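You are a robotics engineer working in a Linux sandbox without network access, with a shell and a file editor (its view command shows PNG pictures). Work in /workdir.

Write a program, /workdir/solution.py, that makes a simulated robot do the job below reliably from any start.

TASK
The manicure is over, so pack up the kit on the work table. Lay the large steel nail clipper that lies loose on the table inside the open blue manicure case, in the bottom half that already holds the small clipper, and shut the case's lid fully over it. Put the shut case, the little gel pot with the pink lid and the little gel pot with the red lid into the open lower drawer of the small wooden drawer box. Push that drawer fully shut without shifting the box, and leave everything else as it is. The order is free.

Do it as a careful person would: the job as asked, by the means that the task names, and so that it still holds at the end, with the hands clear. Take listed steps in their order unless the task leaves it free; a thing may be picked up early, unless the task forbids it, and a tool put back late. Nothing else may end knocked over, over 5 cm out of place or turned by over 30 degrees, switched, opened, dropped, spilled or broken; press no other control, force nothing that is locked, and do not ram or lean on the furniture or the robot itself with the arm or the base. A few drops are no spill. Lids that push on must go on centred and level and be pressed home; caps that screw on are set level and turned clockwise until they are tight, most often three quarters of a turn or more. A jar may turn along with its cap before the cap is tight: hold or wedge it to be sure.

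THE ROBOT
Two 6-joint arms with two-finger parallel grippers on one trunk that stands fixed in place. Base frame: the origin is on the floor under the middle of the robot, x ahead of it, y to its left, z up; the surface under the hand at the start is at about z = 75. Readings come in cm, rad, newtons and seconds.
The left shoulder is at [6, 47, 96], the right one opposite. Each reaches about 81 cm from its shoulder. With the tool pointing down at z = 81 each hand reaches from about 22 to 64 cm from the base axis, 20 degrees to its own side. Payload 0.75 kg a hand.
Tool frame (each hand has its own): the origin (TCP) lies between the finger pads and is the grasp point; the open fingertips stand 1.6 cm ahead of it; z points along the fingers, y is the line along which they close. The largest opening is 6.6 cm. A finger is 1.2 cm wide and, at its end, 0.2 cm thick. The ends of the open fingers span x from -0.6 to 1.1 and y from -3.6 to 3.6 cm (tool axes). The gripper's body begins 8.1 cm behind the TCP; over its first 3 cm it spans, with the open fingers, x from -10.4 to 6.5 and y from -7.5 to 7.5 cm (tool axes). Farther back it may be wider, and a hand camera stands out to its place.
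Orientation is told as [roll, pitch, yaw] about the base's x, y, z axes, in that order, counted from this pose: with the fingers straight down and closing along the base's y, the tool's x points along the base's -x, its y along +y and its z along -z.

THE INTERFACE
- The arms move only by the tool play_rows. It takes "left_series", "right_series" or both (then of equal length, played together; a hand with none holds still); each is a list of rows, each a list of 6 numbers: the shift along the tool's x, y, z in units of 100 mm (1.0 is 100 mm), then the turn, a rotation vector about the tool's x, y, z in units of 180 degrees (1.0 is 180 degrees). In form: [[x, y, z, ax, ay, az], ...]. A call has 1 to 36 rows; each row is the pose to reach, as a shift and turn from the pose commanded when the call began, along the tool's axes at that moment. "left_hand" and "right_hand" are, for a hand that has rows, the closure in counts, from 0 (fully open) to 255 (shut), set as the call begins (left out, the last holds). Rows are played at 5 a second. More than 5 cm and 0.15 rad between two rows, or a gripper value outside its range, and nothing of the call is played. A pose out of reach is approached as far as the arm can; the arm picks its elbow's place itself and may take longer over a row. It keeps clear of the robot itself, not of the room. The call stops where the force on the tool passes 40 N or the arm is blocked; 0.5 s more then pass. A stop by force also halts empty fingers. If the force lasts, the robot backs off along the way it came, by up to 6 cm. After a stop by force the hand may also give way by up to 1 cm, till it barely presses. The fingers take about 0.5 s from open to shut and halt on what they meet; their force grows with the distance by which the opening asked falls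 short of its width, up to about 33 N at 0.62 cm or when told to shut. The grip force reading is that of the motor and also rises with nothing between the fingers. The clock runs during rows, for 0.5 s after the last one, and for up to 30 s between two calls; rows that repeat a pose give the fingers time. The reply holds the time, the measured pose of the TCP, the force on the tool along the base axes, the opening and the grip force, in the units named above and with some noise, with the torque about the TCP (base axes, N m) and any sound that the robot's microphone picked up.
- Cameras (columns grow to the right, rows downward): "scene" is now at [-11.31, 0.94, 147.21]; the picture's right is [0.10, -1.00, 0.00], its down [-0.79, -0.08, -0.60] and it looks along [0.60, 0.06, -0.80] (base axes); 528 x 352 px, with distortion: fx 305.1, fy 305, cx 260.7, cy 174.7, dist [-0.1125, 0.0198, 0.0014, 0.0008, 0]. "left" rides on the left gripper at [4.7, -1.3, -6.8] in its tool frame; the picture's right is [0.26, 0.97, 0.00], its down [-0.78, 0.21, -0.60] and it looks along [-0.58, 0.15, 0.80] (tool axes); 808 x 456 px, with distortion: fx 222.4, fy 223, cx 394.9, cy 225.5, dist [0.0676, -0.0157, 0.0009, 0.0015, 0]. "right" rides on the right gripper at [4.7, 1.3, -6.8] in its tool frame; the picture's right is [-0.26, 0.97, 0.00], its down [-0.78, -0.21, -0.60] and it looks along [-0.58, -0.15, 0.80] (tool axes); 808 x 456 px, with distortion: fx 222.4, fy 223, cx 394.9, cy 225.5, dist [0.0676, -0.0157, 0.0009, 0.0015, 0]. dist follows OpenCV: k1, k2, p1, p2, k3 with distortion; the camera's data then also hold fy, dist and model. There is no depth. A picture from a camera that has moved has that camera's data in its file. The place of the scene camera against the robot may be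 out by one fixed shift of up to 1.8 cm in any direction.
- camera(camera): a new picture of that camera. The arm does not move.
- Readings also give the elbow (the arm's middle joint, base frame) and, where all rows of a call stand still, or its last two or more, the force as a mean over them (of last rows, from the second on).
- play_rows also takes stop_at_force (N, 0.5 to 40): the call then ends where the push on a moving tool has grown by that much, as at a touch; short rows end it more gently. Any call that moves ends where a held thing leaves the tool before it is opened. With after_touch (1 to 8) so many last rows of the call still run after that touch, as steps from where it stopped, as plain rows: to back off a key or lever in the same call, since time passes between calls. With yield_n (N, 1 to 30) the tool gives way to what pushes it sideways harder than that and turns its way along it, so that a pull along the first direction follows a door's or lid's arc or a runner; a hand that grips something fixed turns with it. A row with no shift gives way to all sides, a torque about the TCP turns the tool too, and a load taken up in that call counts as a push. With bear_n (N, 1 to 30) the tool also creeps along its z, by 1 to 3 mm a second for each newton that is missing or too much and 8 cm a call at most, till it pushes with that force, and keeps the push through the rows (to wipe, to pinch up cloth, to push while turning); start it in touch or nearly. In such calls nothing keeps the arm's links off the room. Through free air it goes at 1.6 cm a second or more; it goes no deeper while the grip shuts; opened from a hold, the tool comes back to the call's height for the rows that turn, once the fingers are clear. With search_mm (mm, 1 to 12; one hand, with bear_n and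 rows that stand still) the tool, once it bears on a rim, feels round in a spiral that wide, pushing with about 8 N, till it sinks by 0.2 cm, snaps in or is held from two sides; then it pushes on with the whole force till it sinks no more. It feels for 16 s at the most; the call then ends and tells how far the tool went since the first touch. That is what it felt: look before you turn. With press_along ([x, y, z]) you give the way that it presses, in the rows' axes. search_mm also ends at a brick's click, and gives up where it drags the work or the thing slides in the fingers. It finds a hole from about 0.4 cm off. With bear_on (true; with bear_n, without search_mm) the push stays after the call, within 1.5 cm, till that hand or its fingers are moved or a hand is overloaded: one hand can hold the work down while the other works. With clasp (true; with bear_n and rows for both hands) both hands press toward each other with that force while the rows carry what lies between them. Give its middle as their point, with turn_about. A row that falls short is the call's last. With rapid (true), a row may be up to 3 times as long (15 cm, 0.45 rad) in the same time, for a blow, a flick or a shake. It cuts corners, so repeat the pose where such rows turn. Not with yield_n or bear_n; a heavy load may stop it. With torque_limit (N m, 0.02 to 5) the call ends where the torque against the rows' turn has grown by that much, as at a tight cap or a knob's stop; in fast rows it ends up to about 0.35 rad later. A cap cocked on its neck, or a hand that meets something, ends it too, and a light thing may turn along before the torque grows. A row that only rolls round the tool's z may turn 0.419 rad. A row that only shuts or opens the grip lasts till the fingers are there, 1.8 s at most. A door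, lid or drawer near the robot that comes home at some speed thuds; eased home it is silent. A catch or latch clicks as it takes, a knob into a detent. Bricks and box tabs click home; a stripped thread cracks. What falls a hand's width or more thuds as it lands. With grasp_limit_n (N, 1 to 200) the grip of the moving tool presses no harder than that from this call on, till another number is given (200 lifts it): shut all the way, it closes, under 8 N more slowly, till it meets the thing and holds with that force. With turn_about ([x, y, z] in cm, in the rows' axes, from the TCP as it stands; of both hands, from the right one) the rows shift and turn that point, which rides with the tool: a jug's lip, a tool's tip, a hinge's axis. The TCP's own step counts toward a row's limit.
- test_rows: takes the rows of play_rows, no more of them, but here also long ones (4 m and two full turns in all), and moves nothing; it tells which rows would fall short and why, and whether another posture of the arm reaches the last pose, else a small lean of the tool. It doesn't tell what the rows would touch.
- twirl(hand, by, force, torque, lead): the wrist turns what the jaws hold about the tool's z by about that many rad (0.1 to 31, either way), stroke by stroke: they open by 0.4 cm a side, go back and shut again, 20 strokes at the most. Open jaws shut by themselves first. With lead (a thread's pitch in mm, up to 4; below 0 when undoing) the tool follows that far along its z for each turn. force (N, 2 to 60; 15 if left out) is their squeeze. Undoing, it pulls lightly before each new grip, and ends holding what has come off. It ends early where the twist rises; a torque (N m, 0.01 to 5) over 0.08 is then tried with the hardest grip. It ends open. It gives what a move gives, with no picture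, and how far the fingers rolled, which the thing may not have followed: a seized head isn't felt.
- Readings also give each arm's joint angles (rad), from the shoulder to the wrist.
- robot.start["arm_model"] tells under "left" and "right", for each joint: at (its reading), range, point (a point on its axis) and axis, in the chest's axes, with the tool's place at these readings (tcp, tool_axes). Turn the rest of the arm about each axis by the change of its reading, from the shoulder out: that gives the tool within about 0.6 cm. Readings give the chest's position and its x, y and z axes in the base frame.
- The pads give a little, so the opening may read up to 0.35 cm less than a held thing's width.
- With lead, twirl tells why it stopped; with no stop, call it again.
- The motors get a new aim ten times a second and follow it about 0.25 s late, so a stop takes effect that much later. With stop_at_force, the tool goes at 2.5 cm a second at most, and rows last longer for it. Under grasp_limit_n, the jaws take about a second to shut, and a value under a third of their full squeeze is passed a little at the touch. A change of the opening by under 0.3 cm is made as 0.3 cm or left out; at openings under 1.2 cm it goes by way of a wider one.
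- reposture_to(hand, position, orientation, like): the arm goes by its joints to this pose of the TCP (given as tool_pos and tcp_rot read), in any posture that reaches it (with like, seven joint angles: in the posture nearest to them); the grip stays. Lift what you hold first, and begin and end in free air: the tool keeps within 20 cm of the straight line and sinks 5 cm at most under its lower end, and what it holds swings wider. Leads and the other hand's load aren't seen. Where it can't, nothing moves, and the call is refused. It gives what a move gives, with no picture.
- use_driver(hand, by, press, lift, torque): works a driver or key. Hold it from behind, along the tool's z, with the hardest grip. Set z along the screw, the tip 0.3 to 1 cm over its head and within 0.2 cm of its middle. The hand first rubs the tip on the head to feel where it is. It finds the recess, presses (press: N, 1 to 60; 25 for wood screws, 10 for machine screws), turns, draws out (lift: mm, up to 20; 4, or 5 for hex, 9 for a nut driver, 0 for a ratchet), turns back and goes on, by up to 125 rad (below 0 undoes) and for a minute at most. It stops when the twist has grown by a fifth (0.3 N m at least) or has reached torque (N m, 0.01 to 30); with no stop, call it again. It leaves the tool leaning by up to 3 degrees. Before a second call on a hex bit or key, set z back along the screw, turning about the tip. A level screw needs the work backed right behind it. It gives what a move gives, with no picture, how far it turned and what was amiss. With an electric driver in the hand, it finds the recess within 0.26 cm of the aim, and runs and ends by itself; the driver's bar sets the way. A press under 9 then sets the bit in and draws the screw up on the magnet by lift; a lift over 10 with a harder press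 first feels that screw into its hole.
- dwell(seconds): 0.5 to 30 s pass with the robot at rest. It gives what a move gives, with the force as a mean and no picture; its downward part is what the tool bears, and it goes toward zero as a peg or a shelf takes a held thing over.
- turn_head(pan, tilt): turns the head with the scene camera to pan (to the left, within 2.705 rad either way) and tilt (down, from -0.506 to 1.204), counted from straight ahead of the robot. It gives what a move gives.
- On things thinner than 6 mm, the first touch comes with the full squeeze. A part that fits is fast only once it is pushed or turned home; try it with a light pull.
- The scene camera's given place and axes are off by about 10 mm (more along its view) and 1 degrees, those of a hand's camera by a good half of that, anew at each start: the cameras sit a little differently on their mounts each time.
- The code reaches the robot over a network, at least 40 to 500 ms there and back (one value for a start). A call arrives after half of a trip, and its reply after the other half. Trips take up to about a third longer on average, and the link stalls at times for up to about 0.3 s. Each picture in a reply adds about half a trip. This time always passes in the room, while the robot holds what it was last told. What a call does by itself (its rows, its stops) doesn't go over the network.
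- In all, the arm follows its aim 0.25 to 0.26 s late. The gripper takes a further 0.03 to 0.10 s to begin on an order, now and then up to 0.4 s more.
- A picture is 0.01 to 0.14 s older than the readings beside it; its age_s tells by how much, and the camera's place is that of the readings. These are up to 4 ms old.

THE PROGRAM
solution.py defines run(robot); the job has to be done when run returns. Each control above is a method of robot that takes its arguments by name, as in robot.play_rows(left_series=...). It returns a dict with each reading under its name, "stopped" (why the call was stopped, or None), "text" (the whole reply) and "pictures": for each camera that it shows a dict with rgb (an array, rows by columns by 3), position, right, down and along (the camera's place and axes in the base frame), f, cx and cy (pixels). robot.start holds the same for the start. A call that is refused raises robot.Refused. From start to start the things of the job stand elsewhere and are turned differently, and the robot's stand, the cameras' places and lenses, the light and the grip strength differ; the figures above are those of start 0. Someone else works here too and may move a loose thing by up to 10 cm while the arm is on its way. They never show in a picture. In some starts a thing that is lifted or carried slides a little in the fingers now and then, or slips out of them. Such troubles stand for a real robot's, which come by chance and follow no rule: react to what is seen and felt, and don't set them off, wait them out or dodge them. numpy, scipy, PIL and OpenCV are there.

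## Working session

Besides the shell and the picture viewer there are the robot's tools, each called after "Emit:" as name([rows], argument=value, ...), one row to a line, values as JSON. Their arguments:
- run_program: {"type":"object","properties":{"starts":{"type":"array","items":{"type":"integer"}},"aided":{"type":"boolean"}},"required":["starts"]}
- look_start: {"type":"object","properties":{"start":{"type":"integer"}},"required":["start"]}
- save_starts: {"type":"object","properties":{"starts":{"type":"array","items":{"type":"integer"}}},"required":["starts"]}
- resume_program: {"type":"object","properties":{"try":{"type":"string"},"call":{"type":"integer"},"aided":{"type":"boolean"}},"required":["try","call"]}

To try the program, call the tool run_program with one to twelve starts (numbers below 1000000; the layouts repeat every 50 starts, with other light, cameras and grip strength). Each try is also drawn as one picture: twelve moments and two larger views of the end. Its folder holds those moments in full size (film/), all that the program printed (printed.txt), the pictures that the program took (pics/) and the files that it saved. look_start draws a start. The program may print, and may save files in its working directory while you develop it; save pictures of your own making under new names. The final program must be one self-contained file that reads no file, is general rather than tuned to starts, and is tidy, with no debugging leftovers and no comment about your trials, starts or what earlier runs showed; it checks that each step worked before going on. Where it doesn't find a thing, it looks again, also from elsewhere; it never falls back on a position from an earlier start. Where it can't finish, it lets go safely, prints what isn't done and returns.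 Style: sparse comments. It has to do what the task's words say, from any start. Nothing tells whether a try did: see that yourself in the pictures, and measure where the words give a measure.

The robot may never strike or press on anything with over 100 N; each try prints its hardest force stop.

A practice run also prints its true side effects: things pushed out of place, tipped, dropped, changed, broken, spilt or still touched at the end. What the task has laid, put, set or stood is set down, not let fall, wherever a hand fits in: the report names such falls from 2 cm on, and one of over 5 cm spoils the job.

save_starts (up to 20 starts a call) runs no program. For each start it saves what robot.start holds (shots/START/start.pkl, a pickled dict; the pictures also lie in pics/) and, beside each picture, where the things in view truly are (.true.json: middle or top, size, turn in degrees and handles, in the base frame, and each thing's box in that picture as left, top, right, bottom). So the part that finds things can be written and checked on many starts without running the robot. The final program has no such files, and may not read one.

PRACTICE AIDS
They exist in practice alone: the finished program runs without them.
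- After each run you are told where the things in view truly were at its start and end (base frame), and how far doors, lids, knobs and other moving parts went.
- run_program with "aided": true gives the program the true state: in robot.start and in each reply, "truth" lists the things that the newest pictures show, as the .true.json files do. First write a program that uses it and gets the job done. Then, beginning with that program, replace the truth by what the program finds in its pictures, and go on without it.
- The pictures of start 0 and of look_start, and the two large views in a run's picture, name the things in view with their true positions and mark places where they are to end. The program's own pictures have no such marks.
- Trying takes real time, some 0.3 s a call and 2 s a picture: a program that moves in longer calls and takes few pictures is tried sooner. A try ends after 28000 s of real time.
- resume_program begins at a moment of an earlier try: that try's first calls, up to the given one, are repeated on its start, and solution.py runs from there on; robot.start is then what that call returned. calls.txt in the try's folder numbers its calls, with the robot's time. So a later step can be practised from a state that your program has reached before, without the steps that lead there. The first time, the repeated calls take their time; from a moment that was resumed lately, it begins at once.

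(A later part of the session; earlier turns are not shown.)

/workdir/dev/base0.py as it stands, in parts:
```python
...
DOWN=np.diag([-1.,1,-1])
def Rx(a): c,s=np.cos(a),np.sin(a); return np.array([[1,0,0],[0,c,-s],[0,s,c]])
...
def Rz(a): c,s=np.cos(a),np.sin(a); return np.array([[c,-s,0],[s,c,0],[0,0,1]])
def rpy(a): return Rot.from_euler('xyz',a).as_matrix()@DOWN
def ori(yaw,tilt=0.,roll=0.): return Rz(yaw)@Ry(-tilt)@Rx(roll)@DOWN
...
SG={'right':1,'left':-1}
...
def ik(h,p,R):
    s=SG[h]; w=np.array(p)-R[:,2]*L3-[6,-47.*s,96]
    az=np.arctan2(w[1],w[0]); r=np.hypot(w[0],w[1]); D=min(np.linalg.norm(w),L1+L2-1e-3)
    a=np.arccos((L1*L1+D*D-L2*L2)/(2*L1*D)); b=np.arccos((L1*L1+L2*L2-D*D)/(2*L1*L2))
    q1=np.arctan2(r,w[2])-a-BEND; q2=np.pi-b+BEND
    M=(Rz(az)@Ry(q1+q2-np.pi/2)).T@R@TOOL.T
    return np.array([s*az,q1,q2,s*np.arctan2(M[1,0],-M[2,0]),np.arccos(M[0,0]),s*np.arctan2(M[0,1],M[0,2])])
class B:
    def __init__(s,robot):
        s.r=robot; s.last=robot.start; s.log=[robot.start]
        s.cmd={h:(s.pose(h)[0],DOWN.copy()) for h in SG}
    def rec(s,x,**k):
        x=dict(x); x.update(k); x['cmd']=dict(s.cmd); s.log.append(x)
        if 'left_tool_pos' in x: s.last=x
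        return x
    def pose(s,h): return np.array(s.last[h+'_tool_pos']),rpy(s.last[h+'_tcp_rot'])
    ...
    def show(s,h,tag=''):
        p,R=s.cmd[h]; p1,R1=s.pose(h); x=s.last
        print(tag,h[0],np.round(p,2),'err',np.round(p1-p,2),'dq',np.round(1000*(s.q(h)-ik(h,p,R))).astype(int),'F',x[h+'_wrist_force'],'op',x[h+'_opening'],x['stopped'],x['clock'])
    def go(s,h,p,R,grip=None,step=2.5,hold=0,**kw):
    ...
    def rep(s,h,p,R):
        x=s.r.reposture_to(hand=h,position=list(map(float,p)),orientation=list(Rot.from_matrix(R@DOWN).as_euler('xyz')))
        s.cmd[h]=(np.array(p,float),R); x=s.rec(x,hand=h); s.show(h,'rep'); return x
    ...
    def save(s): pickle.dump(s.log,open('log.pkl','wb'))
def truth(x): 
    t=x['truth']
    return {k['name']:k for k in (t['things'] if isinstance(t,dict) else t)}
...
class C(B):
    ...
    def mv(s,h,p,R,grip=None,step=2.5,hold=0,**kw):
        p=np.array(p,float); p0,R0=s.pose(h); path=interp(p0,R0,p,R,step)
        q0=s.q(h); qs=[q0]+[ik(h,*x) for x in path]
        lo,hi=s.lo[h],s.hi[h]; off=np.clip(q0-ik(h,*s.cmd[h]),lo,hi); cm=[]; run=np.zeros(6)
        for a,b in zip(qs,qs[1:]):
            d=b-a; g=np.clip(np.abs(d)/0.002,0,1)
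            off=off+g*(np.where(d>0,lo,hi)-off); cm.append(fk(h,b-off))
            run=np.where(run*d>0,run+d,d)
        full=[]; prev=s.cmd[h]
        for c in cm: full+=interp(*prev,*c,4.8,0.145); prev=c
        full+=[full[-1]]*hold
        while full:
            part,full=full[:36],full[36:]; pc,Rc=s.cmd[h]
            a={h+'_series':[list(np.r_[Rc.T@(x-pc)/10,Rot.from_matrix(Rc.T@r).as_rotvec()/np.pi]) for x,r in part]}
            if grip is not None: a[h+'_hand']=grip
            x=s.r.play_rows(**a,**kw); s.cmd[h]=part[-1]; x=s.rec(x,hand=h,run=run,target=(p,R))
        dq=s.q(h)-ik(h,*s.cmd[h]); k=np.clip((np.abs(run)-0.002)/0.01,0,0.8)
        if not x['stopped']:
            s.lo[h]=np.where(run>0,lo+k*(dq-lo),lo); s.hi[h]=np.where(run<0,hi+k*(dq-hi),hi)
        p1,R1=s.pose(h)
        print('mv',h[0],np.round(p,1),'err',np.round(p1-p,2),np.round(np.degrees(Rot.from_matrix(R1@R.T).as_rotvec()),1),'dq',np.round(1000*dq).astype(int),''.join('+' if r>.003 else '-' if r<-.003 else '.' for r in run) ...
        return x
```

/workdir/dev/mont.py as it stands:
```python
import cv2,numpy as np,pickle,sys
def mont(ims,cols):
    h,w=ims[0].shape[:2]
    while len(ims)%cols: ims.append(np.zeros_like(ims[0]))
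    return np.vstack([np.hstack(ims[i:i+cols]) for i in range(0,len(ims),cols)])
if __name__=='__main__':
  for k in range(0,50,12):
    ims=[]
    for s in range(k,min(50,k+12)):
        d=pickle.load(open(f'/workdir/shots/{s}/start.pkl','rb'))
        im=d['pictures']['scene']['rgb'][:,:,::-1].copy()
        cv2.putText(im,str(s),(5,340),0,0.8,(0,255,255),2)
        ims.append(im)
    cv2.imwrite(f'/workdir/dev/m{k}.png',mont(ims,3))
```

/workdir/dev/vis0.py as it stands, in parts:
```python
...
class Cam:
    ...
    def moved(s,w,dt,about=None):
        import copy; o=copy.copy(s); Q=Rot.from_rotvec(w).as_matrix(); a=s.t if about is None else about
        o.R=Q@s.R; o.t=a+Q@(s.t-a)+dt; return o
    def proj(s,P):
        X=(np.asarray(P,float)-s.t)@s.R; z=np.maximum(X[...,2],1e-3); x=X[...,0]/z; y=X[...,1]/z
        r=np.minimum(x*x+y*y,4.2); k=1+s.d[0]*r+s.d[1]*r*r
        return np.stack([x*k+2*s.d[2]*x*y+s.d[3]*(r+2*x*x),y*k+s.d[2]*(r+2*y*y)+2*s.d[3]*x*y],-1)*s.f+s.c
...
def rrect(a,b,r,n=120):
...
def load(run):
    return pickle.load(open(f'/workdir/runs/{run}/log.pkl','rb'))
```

View /workdir/dev/a.png

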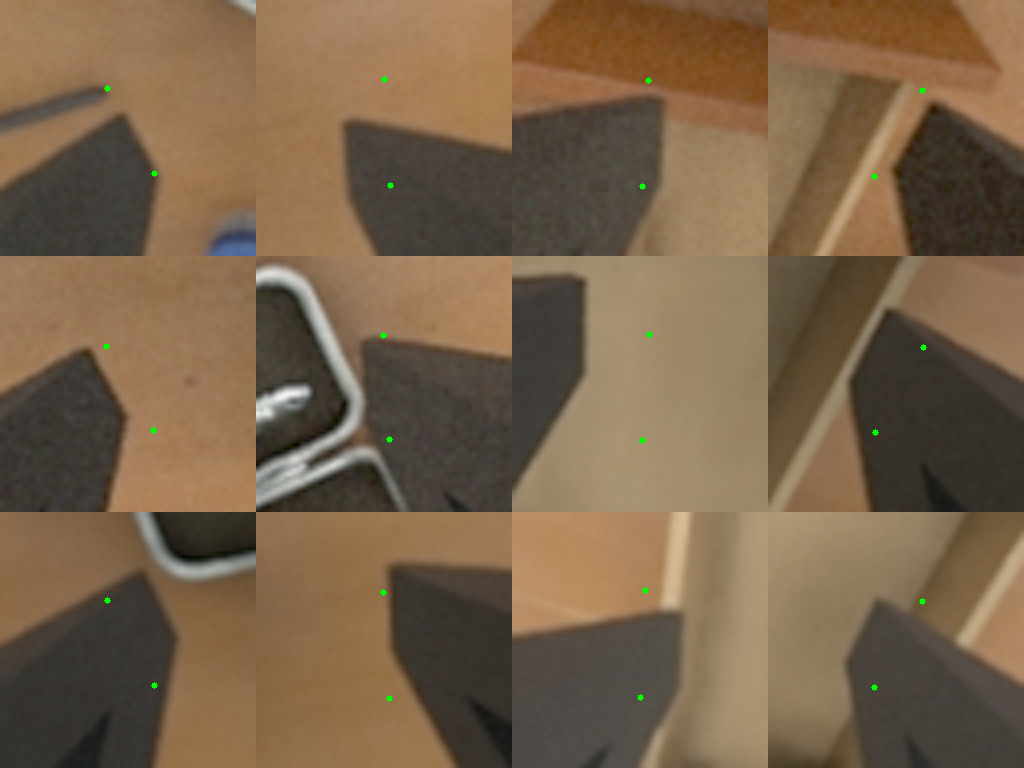

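```bash
cd /workdir/dev; cat >> vis0.py <<'E'
def sample(img,uv):
    return map_coordinates(img,[uv[...,1],uv[...,0]],order=1,mode='nearest')
def toolcam(pic,h):
    cam=Cam(pic); s=SG[h]
    al=np.array([-0.5772,-0.1535*s,0.802]); ri=np.array([-0.2565*s,0.9665,0]); al/=np.linalg.norm(al); ri-=al*(al@ri); ri/=np.linalg.norm(ri)
    cam.t=np.array([4.73,1.26*s,-6.76]); cam.R=np.c_[ri,np.cross(al,ri),al]
    return cam
def edges(img,uv,n,reach,step=.5):
    k=np.arange(-reach,reach+.01,step); v=sample(img,uv[:,None]+k[None,:,None]*n[:,None])
    g=v[:,2:]-v[:,:-2]; i=np.clip(g.argmax(1),1,g.shape[1]-2); r=np.arange(len(g))
    a,b,c=g[r,i-1],g[r,i],g[r,i+1]; d=np.clip((a-c)/np.minimum(2*(a-2*b+c),-1e-9),-1,1)
    return k[i+1]+d*step,b
E
cat > t3.py <<'E'
from vis0 import *
from mont import mont
def outline(m,sg):
    A,B,C,D=m.reshape(4,3)*[1,sg,1]; P=[];T=[]
    for a,b,t in((A,B,np.linspace(0,.95,8)),(B,C,np.linspace(.2,.8,5)),(C,D,np.linspace(.04,1,10))):
        P+=list(a+t[:,None]*(b-a)); T+=[(b-a)/np.linalg.norm(b-a)]*len(t)
    return np.array(P),np.array(T)
def pts(cam,m,x):
    c=cam.moved(x[3:],x[:3]) ; U=[];N=[]
    for sg in(-1,1):
        P,T=outline(m,sg); u=c.proj(P); t=c.proj(P+.05*T)-u; t/=np.linalg.norm(t,axis=1)[:,None]
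        U.append(u); N.append(np.c_[t[:,1],-t[:,0]]*-sg)
    return np.vstack(U),np.vstack(N)
m=np.array([1.0,3.75,0.2, .5,3.35,1.6, -.55,3.3,1.6, -1.0,3.3,-1.4])
data=[]
for s in range(50):
    d=pickle.load(open(f'/workdir/shots/{s}/start.pkl','rb'))
    for h in ['right','left']:
        cam=toolcam(d['pictures'][h],h); g=cv2.GaussianBlur(cam.rgb[...,0].astype(np.float32),(0,0),.8); data.append([cam,np.minimum(g,110),np.zeros(6),s,h])
G=np.mgrid[-.9:.91:.1,-.9:.91:.1,-.9:.91:.15].reshape(3,-1).T
for it in range(5):
    obs=[]
    for D in data:
        cam,g,x=D[:3]
        if it in(0,2):
            U,N=pts(cam,m,np.zeros(6)); P=np.vstack([outline(m,sg)[0] for sg in(-1,1)])
            u=cam.proj(P[None]-G[:,None]); sc=np.clip(sample(g,u+3*N)-sample(g,u-3*N),-40,40).mean(1)
            x=np.r_[G[sc.argmax()],0,0,0]
        for k in range(2):
            U,N=pts(cam,m,x); o,w=edges(g,U,N,5 if it<2 else 3); E=U+o[:,None]*N; W=np.clip(w/8,0,1)
            f=lambda x:np.r_[((pts(cam,m,x)[0]-E)*N).sum(1)*W/.5,x[:3]/.4,x[3:]/.008]
            x=least_squares(f,x,loss='soft_l1').x
        D[2]=x; obs.append((E,N,W))
    from scipy.sparse import lil_matrix
    def F(v):
        m=v[:12]; r=[np.array([(m[5]-1.6)/.01,(m[8]-1.6)/.01,(m[7]-3.3)/.01,(m[10]-3.3)/.05,(m[2]-.2)/.01,(m[11]+1.4)/.01])]
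        for D,(E,N,W),x in zip(data,obs,v[12:].reshape(-1,6)): r.append(np.r_[((pts(D[0],m,x)[0]-E)*N).sum(1)*W/.5,x[:3]/.4,x[3:]/.008])
        return np.concatenate(r)
    S=lil_matrix((6+52*len(data),12+6*len(data))); S[:,:12]=1
    for i in range(len(data)): S[6+52*i:58+52*i,12+6*i:18+6*i]=1
    r=least_squares(F,np.r_[m,np.concatenate([D[2] for D in data])],jac_sparsity=S,loss='soft_l1',max_nfev=15,x_scale='jac')
    m=r.x[:12]; X=r.x[12:].reshape(-1,6)
    for D,x in zip(data,X): D[2]=x
    print(it,m,np.median(np.abs(r.fun))*.5,X.mean(0),X.std(0),np.abs(X).max(0))
print(X[::2].mean(0),X[1::2].mean(0))
E
time python3 t3.py
```

```text
0 [ 1.123  3.903  0.197  0.778  3.307  1.657 -0.211  3.281  1.597 -1.102  3.483 -1.399] 0.13678354011316934 [-0.148 -0.012  0.047 -0.003 -0.003 -0.002] [0.449 0.337 0.587 0.01  0.007 0.01 ] [1.285 0.85  1.403 0.047 0.023 0.06 ]
1 [ 1.245  3.99   0.2    0.954  3.321  1.632 -0.028  3.287  1.563 -1.034  3.549 -1.4  ] 0.13696214840518983 [ 0.002 -0.015  0.008 -0.003 -0.    -0.002] [0.467 0.351 0.601 0.011 0.005 0.013] [1.444 0.978 1.465 0.082 0.016 0.095]
2 [ 1.245  3.999  0.2    0.963  3.324  1.616 -0.022  3.293  1.551 -1.032  3.556 -1.4  ] 0.13699389939950893 [-0.007  0.003  0.029 -0.002 -0.     0.   ] [0.471 0.35  0.601 0.006 0.005 0.008] [1.073 0.93  1.492 0.016 0.014 0.05 ]
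3 [ 1.245  3.998  0.2    0.963  3.324  1.615 -0.022  3.293  1.551 -1.032  3.556 -1.4  ] 0.13167212977918913 [-0.007  0.003  0.028 -0.002  0.     0.   ] [0.471 0.348 0.601 0.006 0.005 0.008] [1.069 0.928 1.503 0.019 0.015 0.049]
4 [ 1.245  3.999  0.2    0.964  3.324  1.615 -0.022  3.293  1.551 -1.032  3.556 -1.4  ] 0.1317346879316283 [-0.006  0.003  0.028 -0.002  0.     0.   ] [0.47  0.348 0.601 0.006 0.005 0.008] [1.07  0.927 1.502 0.019 0.015 0.049]
[ 0.011 -0.003  0.005 -0.002 -0.     0.003] [-0.024  0.009  0.052 -0.002  0.    -0.003]
real	0m43.470s
user	0m43.158s
sys	0m0.428s
```

```bash
cd /workdir; python3 - <<'E'
s=open('dev/base0.py').read()
s=s.replace("x=s.r.play_rows(**a,**kw); s.cmd[h]=part[-1]; x=s.rec(x,hand=h,run=run,target=(p,R))","""x=s.r.play_rows(**a,**kw); s.cmd[h]=part[-1]
            if x['stopped']: s.cmd[h]=(np.array(x[h+'_tool_pos']),rpy(x[h+'_tcp_rot'])); full=[]
            x=s.rec(x,hand=h,run=run,target=(p,R))""")
s=s.replace("class B:","_f=None\ndef out(*a):\n    global _f\n    _f=_f or open('out.txt','w')\n    print(*a,file=_f,flush=True)\nclass B:").replace("print('mv'","out('mv'").replace("print(tag","out(tag")
s=s.replace("orientation=list(Rot.from_matrix(R@DOWN).as_euler('xyz')))","orientation=list(Rot.from_matrix(R@DOWN).as_euler('xyz')),like=list(np.insert(ik(h,p,R),2,0)))")
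open('dev/base0.py','w').write(s)
E
cat dev/base0.py > solution.py; cat >> solution.py <<'E'
def run(robot):
    b=C(robot); D=np.radians
    T=truth(robot.start)
    c=np.array(T['manicure case']['centre']); yaw=D(T['manicure case']['yaw'])
    rng=np.random.default_rng(0)
    b.rep('left',[32,40,100],ori(0)); b.rep('right',[32,-40,100],ori(0))
    for h in ('right','left'):
        s=SG[h]; az=np.arctan2(c[1]+47*s,c[0]-6)
        if np.hypot(c[1]+47*s,c[0]-6)>59: continue
        b.mv(h,[c[0]-2,c[1]-s*3,95],ori(az)); b.cam(h)
        p=np.array([c[0]-1,c[1]-s*2,89]); R=ori(az)
        for d,Q in [([0,0,3],R),([0,0,-3],R),([3,0,0],R),([-3,0,0],R),([0,3,0],R),([0,-3,0],R),([0,0,0],ori(az+.3)),([0,0,0],ori(az-.3)),([0,0,0],ori(az,0,.2)),([0,0,0],ori(az,0,-.2))]:
            b.mv(h,p+d,Q); b.mv(h,p,R); b.cam(h)
        n=0; yy=np.linspace(-2.2,2.2,16)
        for y in yy:
            for k in range(100):
                R=ori(az+y,D(rng.uniform(-15,25)),D(rng.uniform(-8,8))); p=np.r_[c[:2]+rng.uniform(-5,5,2),rng.uniform(87,94)]
                w=p-R[:,2]*20-[6,-47*s,96]
                X=R.T@(c-p)-[4.7,0,-6.8]; ang=np.degrees(np.arctan2(-X[0],X[2]))
                if np.linalg.norm(w)<58 and 8<ang<24: break
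            else: continue
            b.mv(h,p,R); b.cam(h)
        b.mv(h,[c[0]-2,c[1]-s*3,97],ori(az))
        b.mv(h,[32,-40*s,100],ori(0))
    b.save()
E
```

```text
(no output)
```

Emit:
run_program(starts=[26,34], aided=true)

```text
start 26: the program ran to its end; ended at 160 s after 134 calls; force stops 0; side effects: none; picture: runs/008_start26/film.png
truly, at the start (base frame, cm): large nail clipper middle [41.1, -29.2, 75.1], turned 11.0 degrees; manicure case middle [27.3, -6.7, 75.7], turned -156.0 degrees; blue manicure case lid middle [29.0, -10.6, 79.1], turned to 92.3 degrees (shut 0.0, open 180.0); inside of the drawer box lower drawer top [44.8, 15.0, 76.6], turned -90.0 degrees; pink gel pot middle [37.0, 37.0, 76.0], turned -90.0 degrees; red gel pot middle [27.0, 35.0, 76.0], turned -90.0 degrees; drawer box lower drawer middle [44.5, 15.0, 77.8], slid to 14.0 (shut 0.0, open 14.5); blue set ear pick elastic middle [29.1, -10.3, 79.9], slid to -0.0 (shut 0.0, open 0.6); blue set tweezers elastic middle [29.1, -10.3, 78.8], slid to -0.0 (shut 0.0, open 0.6); blue set file elastic middle [29.0, -10.1, 77.5], slid to -0.0 (shut 0.0, open 0.6); blue set small nail clipper lever middle [28.8, -7.5, 75.8], turned to -0.0 degrees (shut 0.0, open 174.0); blue set small clipper elastic middle [29.2, -7.4, 75.7], slid to 0.24 (shut 0.0, open 0.6); blue set small nail clipper jaw middle [28.9, -7.5, 75.7], turned to -0.0 degrees (shut 0.0, open 2.0); small nail clipper middle [29.3, -7.3, 75.5], turned -156.0 degrees; blue set spare elastic middle [28.7, -6.2, 75.5], slid to -0.0 (shut 0.0, open 0.6); blue set large clipper elastic middle [28.1, -4.9, 75.6], slid to -0.0 (shut 0.0, open 0.6)
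truly, at the end (base frame, cm): large nail clipper middle [41.1, -29.2, 75.1], turned 11.0 degrees; manicure case middle [27.3, -6.7, 75.7], turned -156.0 degrees; blue manicure case lid middle [29.0, -10.6, 79.1], turned to 92.3 degrees (shut 0.0, open 180.0); inside of the drawer box lower drawer top [44.8, 15.0, 76.6], turned -90.0 degrees; pink gel pot middle [37.0, 37.0, 76.0], turned -90.0 degrees; red gel pot middle [27.0, 35.0, 76.0], turned -90.0 degrees; drawer box lower drawer middle [44.5, 15.0, 77.8], slid to 14.0 (shut 0.0, open 14.5); pink gel pot lid middle [37.0, 37.0, 76.9], turned -90.0 degrees; red gel pot lid middle [27.0, 35.0, 76.9], turned -90.0 degrees; blue set large nail clipper lever middle [41.7, -29.1, 75.4], turned to -0.0 degrees (shut 0.0, open 174.0); blue set large nail clipper jaw middle [41.6, -29.1, 75.3], turned to -0.0 degrees (shut 0.0, open 2.0); gold ring middle [46.0, 40.7, 75.2], turned -90.0 degrees; gel brush middle [47.3, -45.1, 75.4], turned -86.0 degrees; lid middle [54.5, 37.5, 79.8], turned -70.0 degrees; dial middle [56.0, -45.0, 79.8], turned to 0.0 degrees (shut 0.0, open 355.0); soak bowl middle [52.5, 51.5, 78.4], turned -90.0 degrees
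truly, parts that move: blue manicure case lid turns from 0 (shut) to 180 (open) degrees: 92.3 at the start, 92.3 to 92.3 on the way, 92.3 at the end; drawer box lower drawer slides from 0 (shut) to 145 (open) mm: 140 at the start, 140 to 140 on the way, 140 at the end; blue set ear pick elastic slides from 0 (shut) to 6 (open) mm: -0 at the start, -0 to -0 on the way, -0 at the end; blue set tweezers elastic slides from 0 (shut) to 6 (open) mm: -0 at the start, -0 to -0 on the way, -0 at the end; blue set file elastic slides from 0 (shut) to 6 (open) mm: -0 at the start, -0 to -0 on the way, -0 at the end; blue set small nail clipper lever turns from 0 (shut) to 174 (open) degrees: -0 at the start, -0 to -0 on the way, -0 at the end; blue set small clipper elastic slides from 0 (shut) to 6 (open) mm: 2.4 at the start, 2.4 to 2.4 on the way, 2.4 at the end; blue set small nail clipper jaw turns from 0 (shut) to 2 (open) degrees: -0 at the start, -0 to -0 on the way, -0 at the end

start 34: the program ran to its end; ended at 75 s after 68 calls; force stops 0; side effects: none; picture: runs/008_start34/film.png
truly, at the start (base frame, cm): large nail clipper middle [36.1, -42.3, 75.1], turned -28.0 degrees; manicure case middle [31.2, -7.5, 75.7], turned -164.0 degrees; blue manicure case lid middle [32.4, -11.5, 79.1], turned to 92.3 degrees (shut 0.0, open 180.0); inside of the drawer box lower drawer top [44.8, 15.0, 76.6], turned -90.0 degrees; pink gel pot middle [37.0, 37.0, 76.0], turned -90.0 degrees; red gel pot middle [27.0, 35.0, 76.0], turned -90.0 degrees; drawer box lower drawer middle [44.5, 15.0, 77.8], slid to 14.0 (shut 0.0, open 14.5); blue set tweezers elastic middle [32.5, -11.2, 78.8], slid to -0.0 (shut 0.0, open 0.6); blue set file elastic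 middle [32.5, -11.1, 77.5], slid to -0.0 (shut 0.0, open 0.6); blue set small nail clipper lever middle [32.6, -8.5, 75.8], turned to -0.0 degrees (shut 0.0, open 174.0); blue set small clipper elastic middle [33.0, -8.4, 75.7], slid to 0.24 (shut 0.0, open 0.6); blue set small nail clipper jaw middle [32.7, -8.5, 75.7], turned to -0.0 degrees (shut 0.0, open 2.0); small nail clipper middle [33.1, -8.3, 75.5], turned -164.0 degrees; blue set spare elastic middle [32.6, -7.1, 75.5], slid to -0.0 (shut 0.0, open 0.6); blue set large clipper elastic middle [32.2, -5.8, 75.6], slid to -0.0 (shut 0.0, open 0.6); blue case clasp button middle [30.4, -4.4, 76.2], slid to -0.0 (shut 0.0, open 0.2)
truly, at the end (base frame, cm): large nail clipper middle [36.1, -42.3, 75.1], turned -28.0 degrees; manicure case middle [31.2, -7.5, 75.7], turned -164.0 degrees; blue manicure case lid middle [32.4, -11.5, 79.1], turned to 92.3 degrees (shut 0.0, open 180.0); inside of the drawer box lower drawer top [44.8, 15.0, 76.6], turned -90.0 degrees; pink gel pot middle [37.0, 37.0, 76.0], turned -90.0 degrees; red gel pot middle [27.0, 35.0, 76.0], turned -90.0 degrees; drawer box lower drawer middle [44.5, 15.0, 77.8], slid to 14.0 (shut 0.0, open 14.5); pink gel pot lid middle [37.0, 37.0, 76.9], turned -90.0 degrees; red gel pot lid middle [27.0, 35.0, 76.9], turned -90.0 degrees; blue set large nail clipper lever middle [36.6, -42.6, 75.4], turned to -0.0 degrees (shut 0.0, open 174.0); blue set large nail clipper jaw middle [36.6, -42.5, 75.3], turned to -0.0 degrees (shut 0.0, open 2.0); gold ring middle [46.0, 40.7, 75.2], turned -90.0 degrees; silver ring middle [47.1, 38.1, 75.2], turned -90.0 degrees; gel brush middle [47.3, -45.0, 75.4], turned -86.0 degrees; lid middle [54.5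, 37.5, 79.8], turned -70.0 degrees; soak bowl middle [52.5, 51.5, 78.4], turned -90.0 degrees
truly, parts that move: blue manicure case lid turns from 0 (shut) to 180 (open) degrees: 92.3 at the start, 92.3 to 92.3 on the way, 92.3 at the end; drawer box lower drawer slides from 0 (shut) to 145 (open) mm: 140 at the start, 140 to 140 on the way, 140 at the end; blue set tweezers elastic slides from 0 (shut) to 6 (open) mm: -0 at the start, -0 to -0 on the way, -0 at the end; blue set file elastic slides from 0 (shut) to 6 (open) mm: -0 at the start, -0 to -0 on the way, -0 at the end; blue set small nail clipper lever turns from 0 (shut) to 174 (open) degrees: -0 at the start, -0 to -0 on the way, -0 at the end; blue set small clipper elastic slides from 0 (shut) to 6 (open) mm: 2.4 at the start, 2.4 to 2.4 on the way, 2.4 at the end; blue set small nail clipper jaw turns from 0 (shut) to 2 (open) degrees: -0 at the start, -0 to -0 on the way, -0 at the end; blue set spare elastic slides from 0 (shut) to 6 (open) mm: -0 at the start, -0 to -0 on the way, -0 at the end
```

```bash
cd /workdir/dev; cat >> vis0.py <<'E'
FING=np.array([[1.245,4.0,0.2],[0.964,3.324,1.615],[-0.022,3.293,1.551],[-1.032,3.556,-1.4]])
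def outline(sg):
    A,B,C,D=FING*[1,sg,1]; P=[];T=[]
    for a,b,t in((A,B,np.linspace(0,.95,8)),(B,C,np.linspace(.2,.8,5)),(C,D,np.linspace(.04,1,10))):
        P+=list(a+t[:,None]*(b-a)); T+=[(b-a)/np.linalg.norm(b-a)]*len(t)
    return np.array(P),np.array(T)
def mount(pics,h):
    cam=toolcam(pics[0],h); g=np.minimum(cv2.GaussianBlur(np.max([p['rgb'][...,0] for p in pics],0).astype(np.float32),(0,0),.8),110)
    P,T=(np.vstack(z) for z in zip(outline(-1),outline(1))); sg=np.repeat([1,-1],len(P)//2)[:,None]
    def pts(x):
        c=cam.moved(x[3:],x[:3]); u=c.proj(P); t=c.proj(P+.05*T)-u; t/=np.linalg.norm(t,axis=1)[:,None]
        return u,np.c_[t[:,1],-t[:,0]]*sg
    G=np.mgrid[-1.4:1.41:.1,-1.2:1.21:.1,-1.8:1.81:.15].reshape(3,-1).T
    N=pts(np.zeros(6))[1]; u=cam.proj(P[None]-G[:,None]); sc=np.clip(sample(g,u+3*N)-sample(g,u-3*N),-40,40).mean(1)
    x=np.r_[G[sc.argmax()],0,0,0]
    for k in (5,3,3):
        U,N=pts(x); o,w=edges(g,U,N,k); E=U+o[:,None]*N; W=np.clip(w/8,0,1)
        x=least_squares(lambda x:np.r_[((pts(x)[0]-E)*N).sum(1)*W/.5,x[:3]/.5,x[3:]/.008],x,loss='soft_l1').x
    return cam.moved(x[3:],x[:3]),x
def placed(pic,h,mnt):
    cam=Cam(pic); nom=toolcam(pic,h); R=cam.R@nom.R.T; p=cam.t-R@nom.t
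    cam.t=p+R@mnt.t; cam.R=R@mnt.R; cam.tcp=p; cam.tR=R; return cam
def ridge(img,uv,n,w,reach):
    k=np.linspace(-1,1,41)*reach; out=0
    for o,wt in((-.3,1/3),(0,1/3),(.3,1/3),(-1,-.5),(1,-.5)):
        out=out+wt*sample(img,uv[:,None]+(k[None,:]+o*w[:,None])[...,None]*n[:,None])
    i=np.clip(out.argmax(1),1,39); r=np.arange(len(i)); a,b,c=out[r,i-1],out[r,i],out[r,i+1]
    return k[i]+np.clip((a-c)/np.minimum(2*(a-2*b+c),-1e-9),-1,1)*(k[1]-k[0]),b
E
cat > t4.py <<'E'
from vis0 import *
from mont import mont
from scipy.sparse import lil_matrix
N0=100
base,nrm=rrect(5.05,2.8,1.1,N0)
def model(m,tr):
    a,b,r,z,pv,zl=m
    core=(base-1.1*nrm)/[3.95,1.7,1]*[a-r,b-r,1]+r*nrm
    T=np.c_[-nrm[:,1],nrm[:,0],np.zeros(N0)]
    bot=core+[0,0,z]; piv=np.array([0,pv,.5]); Q=Rx(-tr[2])
    lid=(core+[0,0,1-zl]-piv)@Q.T+piv
    R=Rz(tr[1])@Rx(np.radians(-3.6))
    return np.vstack([bot,lid])@R.T+tr[0],np.vstack([T,T@Q.T])@R.T
use=np.r_[~((base[:,1]>2.3)),base[:,1]<2]
data=[]
for run in sys.argv[1:]:
    L=load(run); T=truth(L[0]); tr=(np.array(T['manicure case']['centre']),np.radians(T['manicure case']['yaw']),np.radians(92.3))
    for h in SG:
        xs=[x for x in L[1:] if h in x.get('pictures',{})]
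        if not xs: continue
        mnt,mx=mount([x['pictures'][h] for x in xs],h); print(run,h,mx)
        mask=cv2.dilate((np.max([x['pictures'][h]['rgb'][...,0] for x in xs],0)<90).astype(np.uint8),np.ones((9,9))).astype(np.float32)
        for x in xs:
            cam=placed(x['pictures'][h],h,mnt); W=np.minimum(cv2.GaussianBlur(cam.rgb.min(2).astype(np.float32),(0,0),.7),130)
            data.append(dict(cam=cam,W=W,tr=tr,x=np.zeros(6),h=h,run=run,q=np.array(x['state'][h+'_joint angles'])[[0,1,3,4,5,6]],mask=mask))
m=np.array([5.05,2.8,1.1,.35,3.1,.35])
def cm(D,x): return D['cam'].moved(x[3:],x[:3],D['cam'].tcp)
def meas(D,reach):
    c=cm(D,D['x']); P,T=model(m,D['tr']); u=c.proj(P); t=c.proj(P+.05*T)-u; t/=np.linalg.norm(t,axis=1)[:,None]; n=np.c_[t[:,1],-t[:,0]]
    w=.38*222/((P-c.t)@c.R[:,2]); o,s=ridge(D['W'],u,n,w,reach)
    ok=use&(sample(D['mask'],u)<.1)&(u>3).all(1)&(u<[805,453]).all(1)
    ly=(Rz(D['tr'][1]).T@(c.t-D['tr'][0]))[1]
    if ly>-1: ok[N0:]&=base[:,1]<-2.3
    return u+o[:,None]*n,n,np.clip((s-15)/30,0,1)*ok
def res(D,x,m,ob): return np.r_[((cm(D,x).proj(model(m,D['tr'])[0])-ob[0])*ob[1]).sum(1)*ob[2]/.5,x[:3]/.8,x[3:]/.08]
for it in range(3):
    obs=[]
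    for D in data:
        if it==0:
            best=-1e9; P=model(m,D['tr'])[0][use]; Wr=cv2.GaussianBlur(D['W'],(0,0),2)-cv2.GaussianBlur(D['W'],(0,0),6)
            for a in np.arange(-.13,.131,.013):
              for b_ in np.arange(-.13,.131,.013):
                for y in(-.1,-.05,0,.05,.1):
                    x=np.array([0,0,0,a,b_,y]); s=sample(Wr,cm(D,x).proj(P[::2])).mean()
                    if s>best: best=s; D['x']=x
        for reach in((8,5,4,3) if it==0 else(3,)):
            ob=meas(D,reach); D['x']=least_squares(lambda x:res(D,x,m,ob),D['x'],loss='cauchy').x
        obs.append(ob)
    K=2*N0+6; S=lil_matrix((K*len(data),6+6*len(data))); S[:,:6]=1
    for i in range(len(data)): S[K*i:K*i+K,6+6*i:12+6*i]=1
    r=least_squares(lambda v:np.concatenate([res(D,x,v[:6],ob) for D,x,ob in zip(data,v[6:].reshape(-1,6),obs)]),np.r_[m,np.concatenate([D['x'] for D in data])],jac_sparsity=S,loss='cauchy',max_nfev=12,x_scale='jac')
    m=r.x[:6]; print(m)
    for D,x in zip(data,r.x[6:].reshape(-1,6)): D['x']=x
ims=[]
for D,ob in zip(data,obs):
    r=res(D,D['x'],m,ob)[:-6]; D['n']=((ob[2]>.5)&(np.abs(r)<2)).sum()
    print(D['run'][-3:],D['h'][0],np.round(D['q'],2),np.round(D['x'][:3],2),np.round(np.degrees(D['x'][3:]),1),D['n'])
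pickle.dump([{k:v for k,v in D.items() if k in('x','h','run','q','n')} for D in data],open('err.pkl','wb'))
E
time python3 t4.py 008_start26 008_start34
```

```text
008_start26 right [ 0.706  0.383 -0.556 -0.001  0.007  0.008]
008_start26 left [-0.428  0.041 -0.285  0.013 -0.006 -0.007]
008_start34 right [ 0.499 -0.145  0.333 -0.001  0.005  0.003]
[5.052 2.804 1.147 0.325 3.102 0.353]
[5.052 2.807 1.151 0.304 3.102 0.354]
[5.052 2.808 1.152 0.291 3.103 0.356]
t26 r [1.1  0.26 1.62 0.   1.28 0.01] [-0.43  1.52 -0.18] [ 1.2 -1.4  3.6] 100
t26 r [ 1.08  0.36  1.66 -0.    1.12  0.  ] [ 0.72 -0.09 -0.07] [7.  3.  3.9] 85
t26 r [ 1.08  0.38  1.64 -0.    1.14  0.  ] [ 0.73 -0.3  -0.12] [7.8 3.1 3.9] 85
t26 r [ 1.08  0.36  1.65 -0.    1.13  0.  ] [ 0.86 -0.15 -0.05] [7.1 3.6 4. ] 84
t26 r [1.09 0.36 1.65 0.   1.13 0.  ] [ 0.77 -0.23 -0.05] [7.5 3.2 3.9] 83
t26 r [1.09 0.37 1.65 0.   1.12 0.  ] [ 0.67 -0.24 -0.09] [7.6 2.8 3.8] 83
t26 r [ 1.09  0.36  1.65 -0.    1.13 -0.  ] [ 0.76 -0.22 -0.12] [7.5 3.1 3.9] 86
t26 r [ 1.08  0.36  1.66  0.    1.13 -0.01] [ 0.78 -0.09 -0.05] [6.9 3.3 3.9] 85
t26 r [ 1.08  0.36  1.66  0.    1.13 -0.01] [ 0.88 -0.08 -0.02] [6.7 3.6 4.2] 83
t26 r [1.08 0.36 1.66 0.   1.13 0.  ] [ 0.62 -0.19 -0.13] [7.4 2.5 3.8] 84
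t26 r [ 1.08  0.36  1.65 -0.    1.13  0.01] [ 0.92 -0.16 -0.  ] [7.1 3.8 4.1] 83
t26 r [1.03 0.27 1.76 0.07 0.94 2.11] [-0.4   0.97 -0.22] [ 0.9 -2.6  3.4] 114
t26 r [0.96 0.5  1.38 0.27 1.33 1.7 ] [-0.38  0.99 -0.49] [ 1.5 -2.8  2.9] 112
t26 r [ 1.26  0.48  1.42 -0.2   1.34  1.86] [-0.53  0.97 -0.56] [ 1.4 -0.6  3.9] 120
t26 r [0.93 0.47 1.54 0.15 1.2  1.11] [-0.24  0.98 -0.42] [ 1.5 -2.5  3.1] 122
t26 r [ 1.2   0.44  1.52 -0.06  1.25  1.17] [-0.51  1.12 -0.57] [ 1.6 -1.5  3.7] 104
t26 r [1.2  0.4  1.65 0.01 0.94 0.83] [-0.46  1.08 -0.28] [ 1.8 -2.5  3.4] 90
t26 r [ 1.19  0.36  1.74 -0.02  0.78  0.55] [-0.52  1.09 -0.2 ] [ 1.8 -2.7  3.4] 106
t26 r [1.02 0.27 1.65 0.14 1.23 0.03] [-0.65  1.18 -0.47] [ 2.3 -3.3  2.8] 96
t26 r [ 1.04  0.59  1.22 -0.05  1.47 -0.18] [ 0.21 -0.9  -0.56] [10.1  1.1  3.4] 86
t26 r [ 1.06  0.35  1.6  -0.11  1.19 -0.42] [-0.38  1.3  -0.27] [ 1.5 -0.8  4.1] 100
t26 r [ 1.23  0.52  1.44 -0.11  1.28 -0.55] [-0.66  1.36 -0.53] [ 1.3 -0.6  3.6] 86
t26 r [ 0.99  0.33  1.54  0.09  1.13 -1.15] [-0.56  1.21 -0.18] [ 1.7 -2.5  3.3] 97
t26 r [ 1.07  0.55  1.23 -0.1   1.52 -1.32] [-0.13 -0.2  -0.52] [6.6 1.  3.9] 85
t26 r [ 0.89  0.39  1.49  0.15  1.34 -1.84] [-0.31  1.1  -0.38] [ 2.1 -1.3  3.2] 92
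t26 r [ 1.02  0.56  1.29  0.02  1.26 -1.98] [-0.3  -0.86 -0.2 ] [ 9.2 -0.7  2.9] 61
t26 r [ 0.9   0.52  1.41  0.24  1.4  -2.45] [-0.44  1.02 -0.48] [ 2.1 -1.6  3.1] 98
t26 l [ 1.2   0.72  0.85 -0.    1.58  0.01] [-0.21 -0.1  -0.6 ] [-2.1 -0.3  0.9] 126
t26 l [1.2  0.81 0.89 0.   1.45 0.01] [-0.08 -0.35 -0.53] [-1.2 -0.   1. ] 126
t26 l [1.2  0.82 0.87 0.   1.46 0.  ] [-0.13 -0.4  -0.54] [-1.1 -0.2  1.1] 123
t26 l [1.2  0.82 0.85 0.   1.47 0.  ] [-0.11 -0.36 -0.53] [-1.2 -0.1  1. ] 127
t26 l [ 1.2   0.8   0.88 -0.    1.45  0.  ] [-0.04 -0.39 -0.5 ] [-1.   0.1  1. ] 125
t26 l [1.2  0.79 0.91 0.   1.44 0.  ] [-0.1  -0.37 -0.51] [-1.1 -0.2  1.1] 125
t26 l [1.19 0.8  0.88 0.   1.45 0.01] [-0.13 -0.36 -0.54] [-1.3 -0.2  1. ] 119
t26 l [ 1.2   0.81  0.88 -0.    1.46  0.  ] [-0.12 -0.3  -0.54] [-1.5 -0.2  1.1] 127
t26 l [1.2  0.8  0.88 0.   1.45 0.  ] [-0.18 -0.38 -0.54] [-1.1 -0.4  1.2] 124
t26 l [ 1.2   0.79  0.9  -0.01  1.44  0.  ] [-0.16 -0.33 -0.54] [-1.4 -0.3  1. ] 129
t26 l [ 1.2   0.8   0.89 -0.    1.45  0.01] [-0.08 -0.26 -0.54] [-1.7 -0.1  0.9] 126
t26 l [ 1.29  0.57  1.36 -0.24  1.06 -2.  ] [-0.4  -0.15 -0.58] [-1.2  0.2  1. ] 107
t26 l [ 1.24  0.67  1.06 -0.04  1.29 -1.86] [-0.36  0.02 -0.51] [-1.8  0.3  1.1] 106
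t26 l [ 1.31  0.74  1.08 -0.21  1.33 -1.45] [-0.43 -0.13 -0.61] [-1.8 -0.1  0.9] 104
t26 l [ 1.18  0.65  1.17  0.06  1.24 -1.35] [-0.2  -0.37 -0.45] [-0.8  0.7  1.2] 112
t26 l [ 1.25  0.71  0.96 -0.16  1.52 -0.97] [-0.2  -0.18 -0.64] [-1.9  0.5  0.9] 106
t26 l [ 1.06  0.66  1.19  0.12  1.05 -0.9 ] [-0.19 -0.47 -0.31] [-0.4  0.3  1.3] 111
t26 l [ 1.02  0.72  1.1   0.3   1.16 -0.74] [-0.1  -0.43 -0.31] [-0.5  0.2  1.5] 112
t26 l [ 1.19  0.59  1.18  0.04  1.23 -0.16] [-0.12 -0.27 -0.53] [-1.6  0.1  1.1] 120
t26 l [ 1.24  0.84  0.87 -0.03  1.36  0.2 ] [-0.08 -0.39 -0.55] [-0.7 -0.1  1.1] 121
t26 l [ 1.2   0.75  1.06 -0.02  1.19  0.46] [-0.14 -0.31 -0.45] [-1.1 -0.6  1.1] 113
t26 l [1.15 0.8  0.94 0.12 1.33 0.66] [-0.05 -0.26 -0.48] [-1.  -0.4  1.3] 121
t26 l [ 1.31  0.54  1.31 -0.18  1.17  1.19] [-0.19 -0.24 -0.53] [-1.3 -0.7  1. ] 107
t26 l [ 1.36  0.64  1.09 -0.29  1.33  1.54] [-0.31 -0.05 -0.58] [-1.5 -1.   0.7] 112
t26 l [ 1.34  0.73  1.01 -0.23  1.46  1.79] [-0.23 -0.03 -0.61] [-1.5 -1.1  1. ] 79
t26 l [ 1.27  0.75  0.93 -0.05  1.37  2.  ] [-0.28 -0.04 -0.54] [-0.9 -0.9  1. ] 82
t26 l [1.15 0.7  1.04 0.03 1.32 2.16] [-0.25 -0.   -0.47] [-0.9 -0.8  1.3] 88
t34 r [1.   0.3  1.55 0.   1.3  0.  ] [-0.23 -0.22 -0.33] [-0.4  0.9 -3. ] 97
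t34 r [ 1.    0.4   1.59  0.    1.15 -0.01] [-0.12 -0.36 -0.36] [-0.1  0.7 -3.3] 94
t34 r [ 1.    0.41  1.6  -0.    1.15 -0.  ] [ 0.06 -0.33 -0.25] [-0.5  1.4 -2.9] 95
t34 r [ 1.    0.4   1.58  0.    1.16 -0.  ] [-0.02 -0.36 -0.34] [-0.3  1.1 -3. ] 92
t34 r [ 1.    0.4   1.59  0.    1.15 -0.  ] [ 0.02 -0.32 -0.26] [-0.5  1.3 -2.9] 89
t34 r [ 1.    0.4   1.58  0.    1.15 -0.01] [ 0.05 -0.31 -0.29] [-0.4  1.3 -2.9] 95
t34 r [ 1.    0.4   1.59 -0.    1.15 -0.01] [-0.04 -0.38 -0.31] [-0.2  1.  -3.1] 96
t34 r [ 1.    0.4   1.59  0.    1.15 -0.01] [ 0.14 -0.29 -0.21] [-0.7  1.8 -2.8] 96
t34 r [ 1.    0.4   1.59 -0.    1.16 -0.  ] [ 0.22 -0.26 -0.15] [-0.9  2.1 -2.7] 96
t34 r [ 1.    0.4   1.6   0.01  1.14 -0.01] [ 0.16 -0.31 -0.23] [-0.6  1.7 -2.7] 95
t34 r [ 1.    0.4   1.59  0.    1.15 -0.01] [ 0.12 -0.3  -0.2 ] [-0.6  1.8 -2.8] 94
t34 r [0.94 0.32 1.7  0.07 0.97 2.11] [ 0.02 -0.44 -0.32] [-1.6  1.8 -2.9] 120
t34 r [0.88 0.55 1.29 0.27 1.36 1.71] [ 0.19 -0.25 -0.13] [-1.8  2.1 -2. ] 116
t34 r [ 1.18  0.51  1.37 -0.2   1.35  1.85] [ 0.19 -0.77 -0.43] [-1.2  1.  -2.7] 110
t34 r [0.97 0.68 1.1  0.04 1.38 1.28] [ 0.2  -0.35 -0.31] [-1.9  1.7 -2.5] 108
t34 r [0.87 0.55 1.41 0.12 1.3  0.86] [-0.02 -0.26 -0.05] [-1.2  0.9 -2.7] 97
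t34 r [ 1.12  0.45  1.5  -0.08  1.23  0.88] [ 0.16 -0.47 -0.38] [-1.2  0.8 -2.8] 116
t34 r [1.09 0.43 1.6  0.07 0.97 0.48] [ 0.26 -0.39 -0.41] [-1.1  1.3 -2.8] 92
t34 r [0.89 0.35 1.64 0.02 1.03 0.02] [-0.29 -0.32 -0.23] [-0.2  0.6 -3.7] 94
t34 r [ 1.12  0.62  1.24 -0.04  1.52 -0.03] [ 0.06 -0.38 -0.34] [-0.8  1.  -2.6] 94
t34 r [ 0.95  0.36  1.52  0.11  1.34 -0.52] [ 0.01 -0.1  -0.09] [-0.6  2.1 -2.7] 99
t34 r [ 0.99  0.61  1.17 -0.12  1.45 -0.73] [-0.25 -0.3  -0.15] [-0.5  1.2 -2.9] 94
t34 r [ 1.    0.36  1.48 -0.1   1.37 -1.01] [-0.03 -0.15 -0.16] [-0.8  2.3 -2.8] 97
t34 r [ 0.96  0.35  1.61 -0.06  1.12 -1.33] [-0.04 -0.28 -0.3 ] [-0.5  2.6 -2.9] 91
t34 r [ 0.88  0.43  1.38  0.16  1.27 -1.78] [-0.09 -0.15 -0.1 ] [-0.7  2.8 -2.2] 94
t34 r [ 1.01  0.54  1.24 -0.16  1.44 -1.86] [ 0.36 -0.08 -0.56] [-1.7  4.  -2.3] 99
t34 r [ 0.84  0.5   1.32  0.08  1.48 -2.37] [-0.02 -0.09 -0.08] [-1.2  3.1 -2. ] 94
real	0m18.135s
user	0m21.203s
sys	0m0.448s
```

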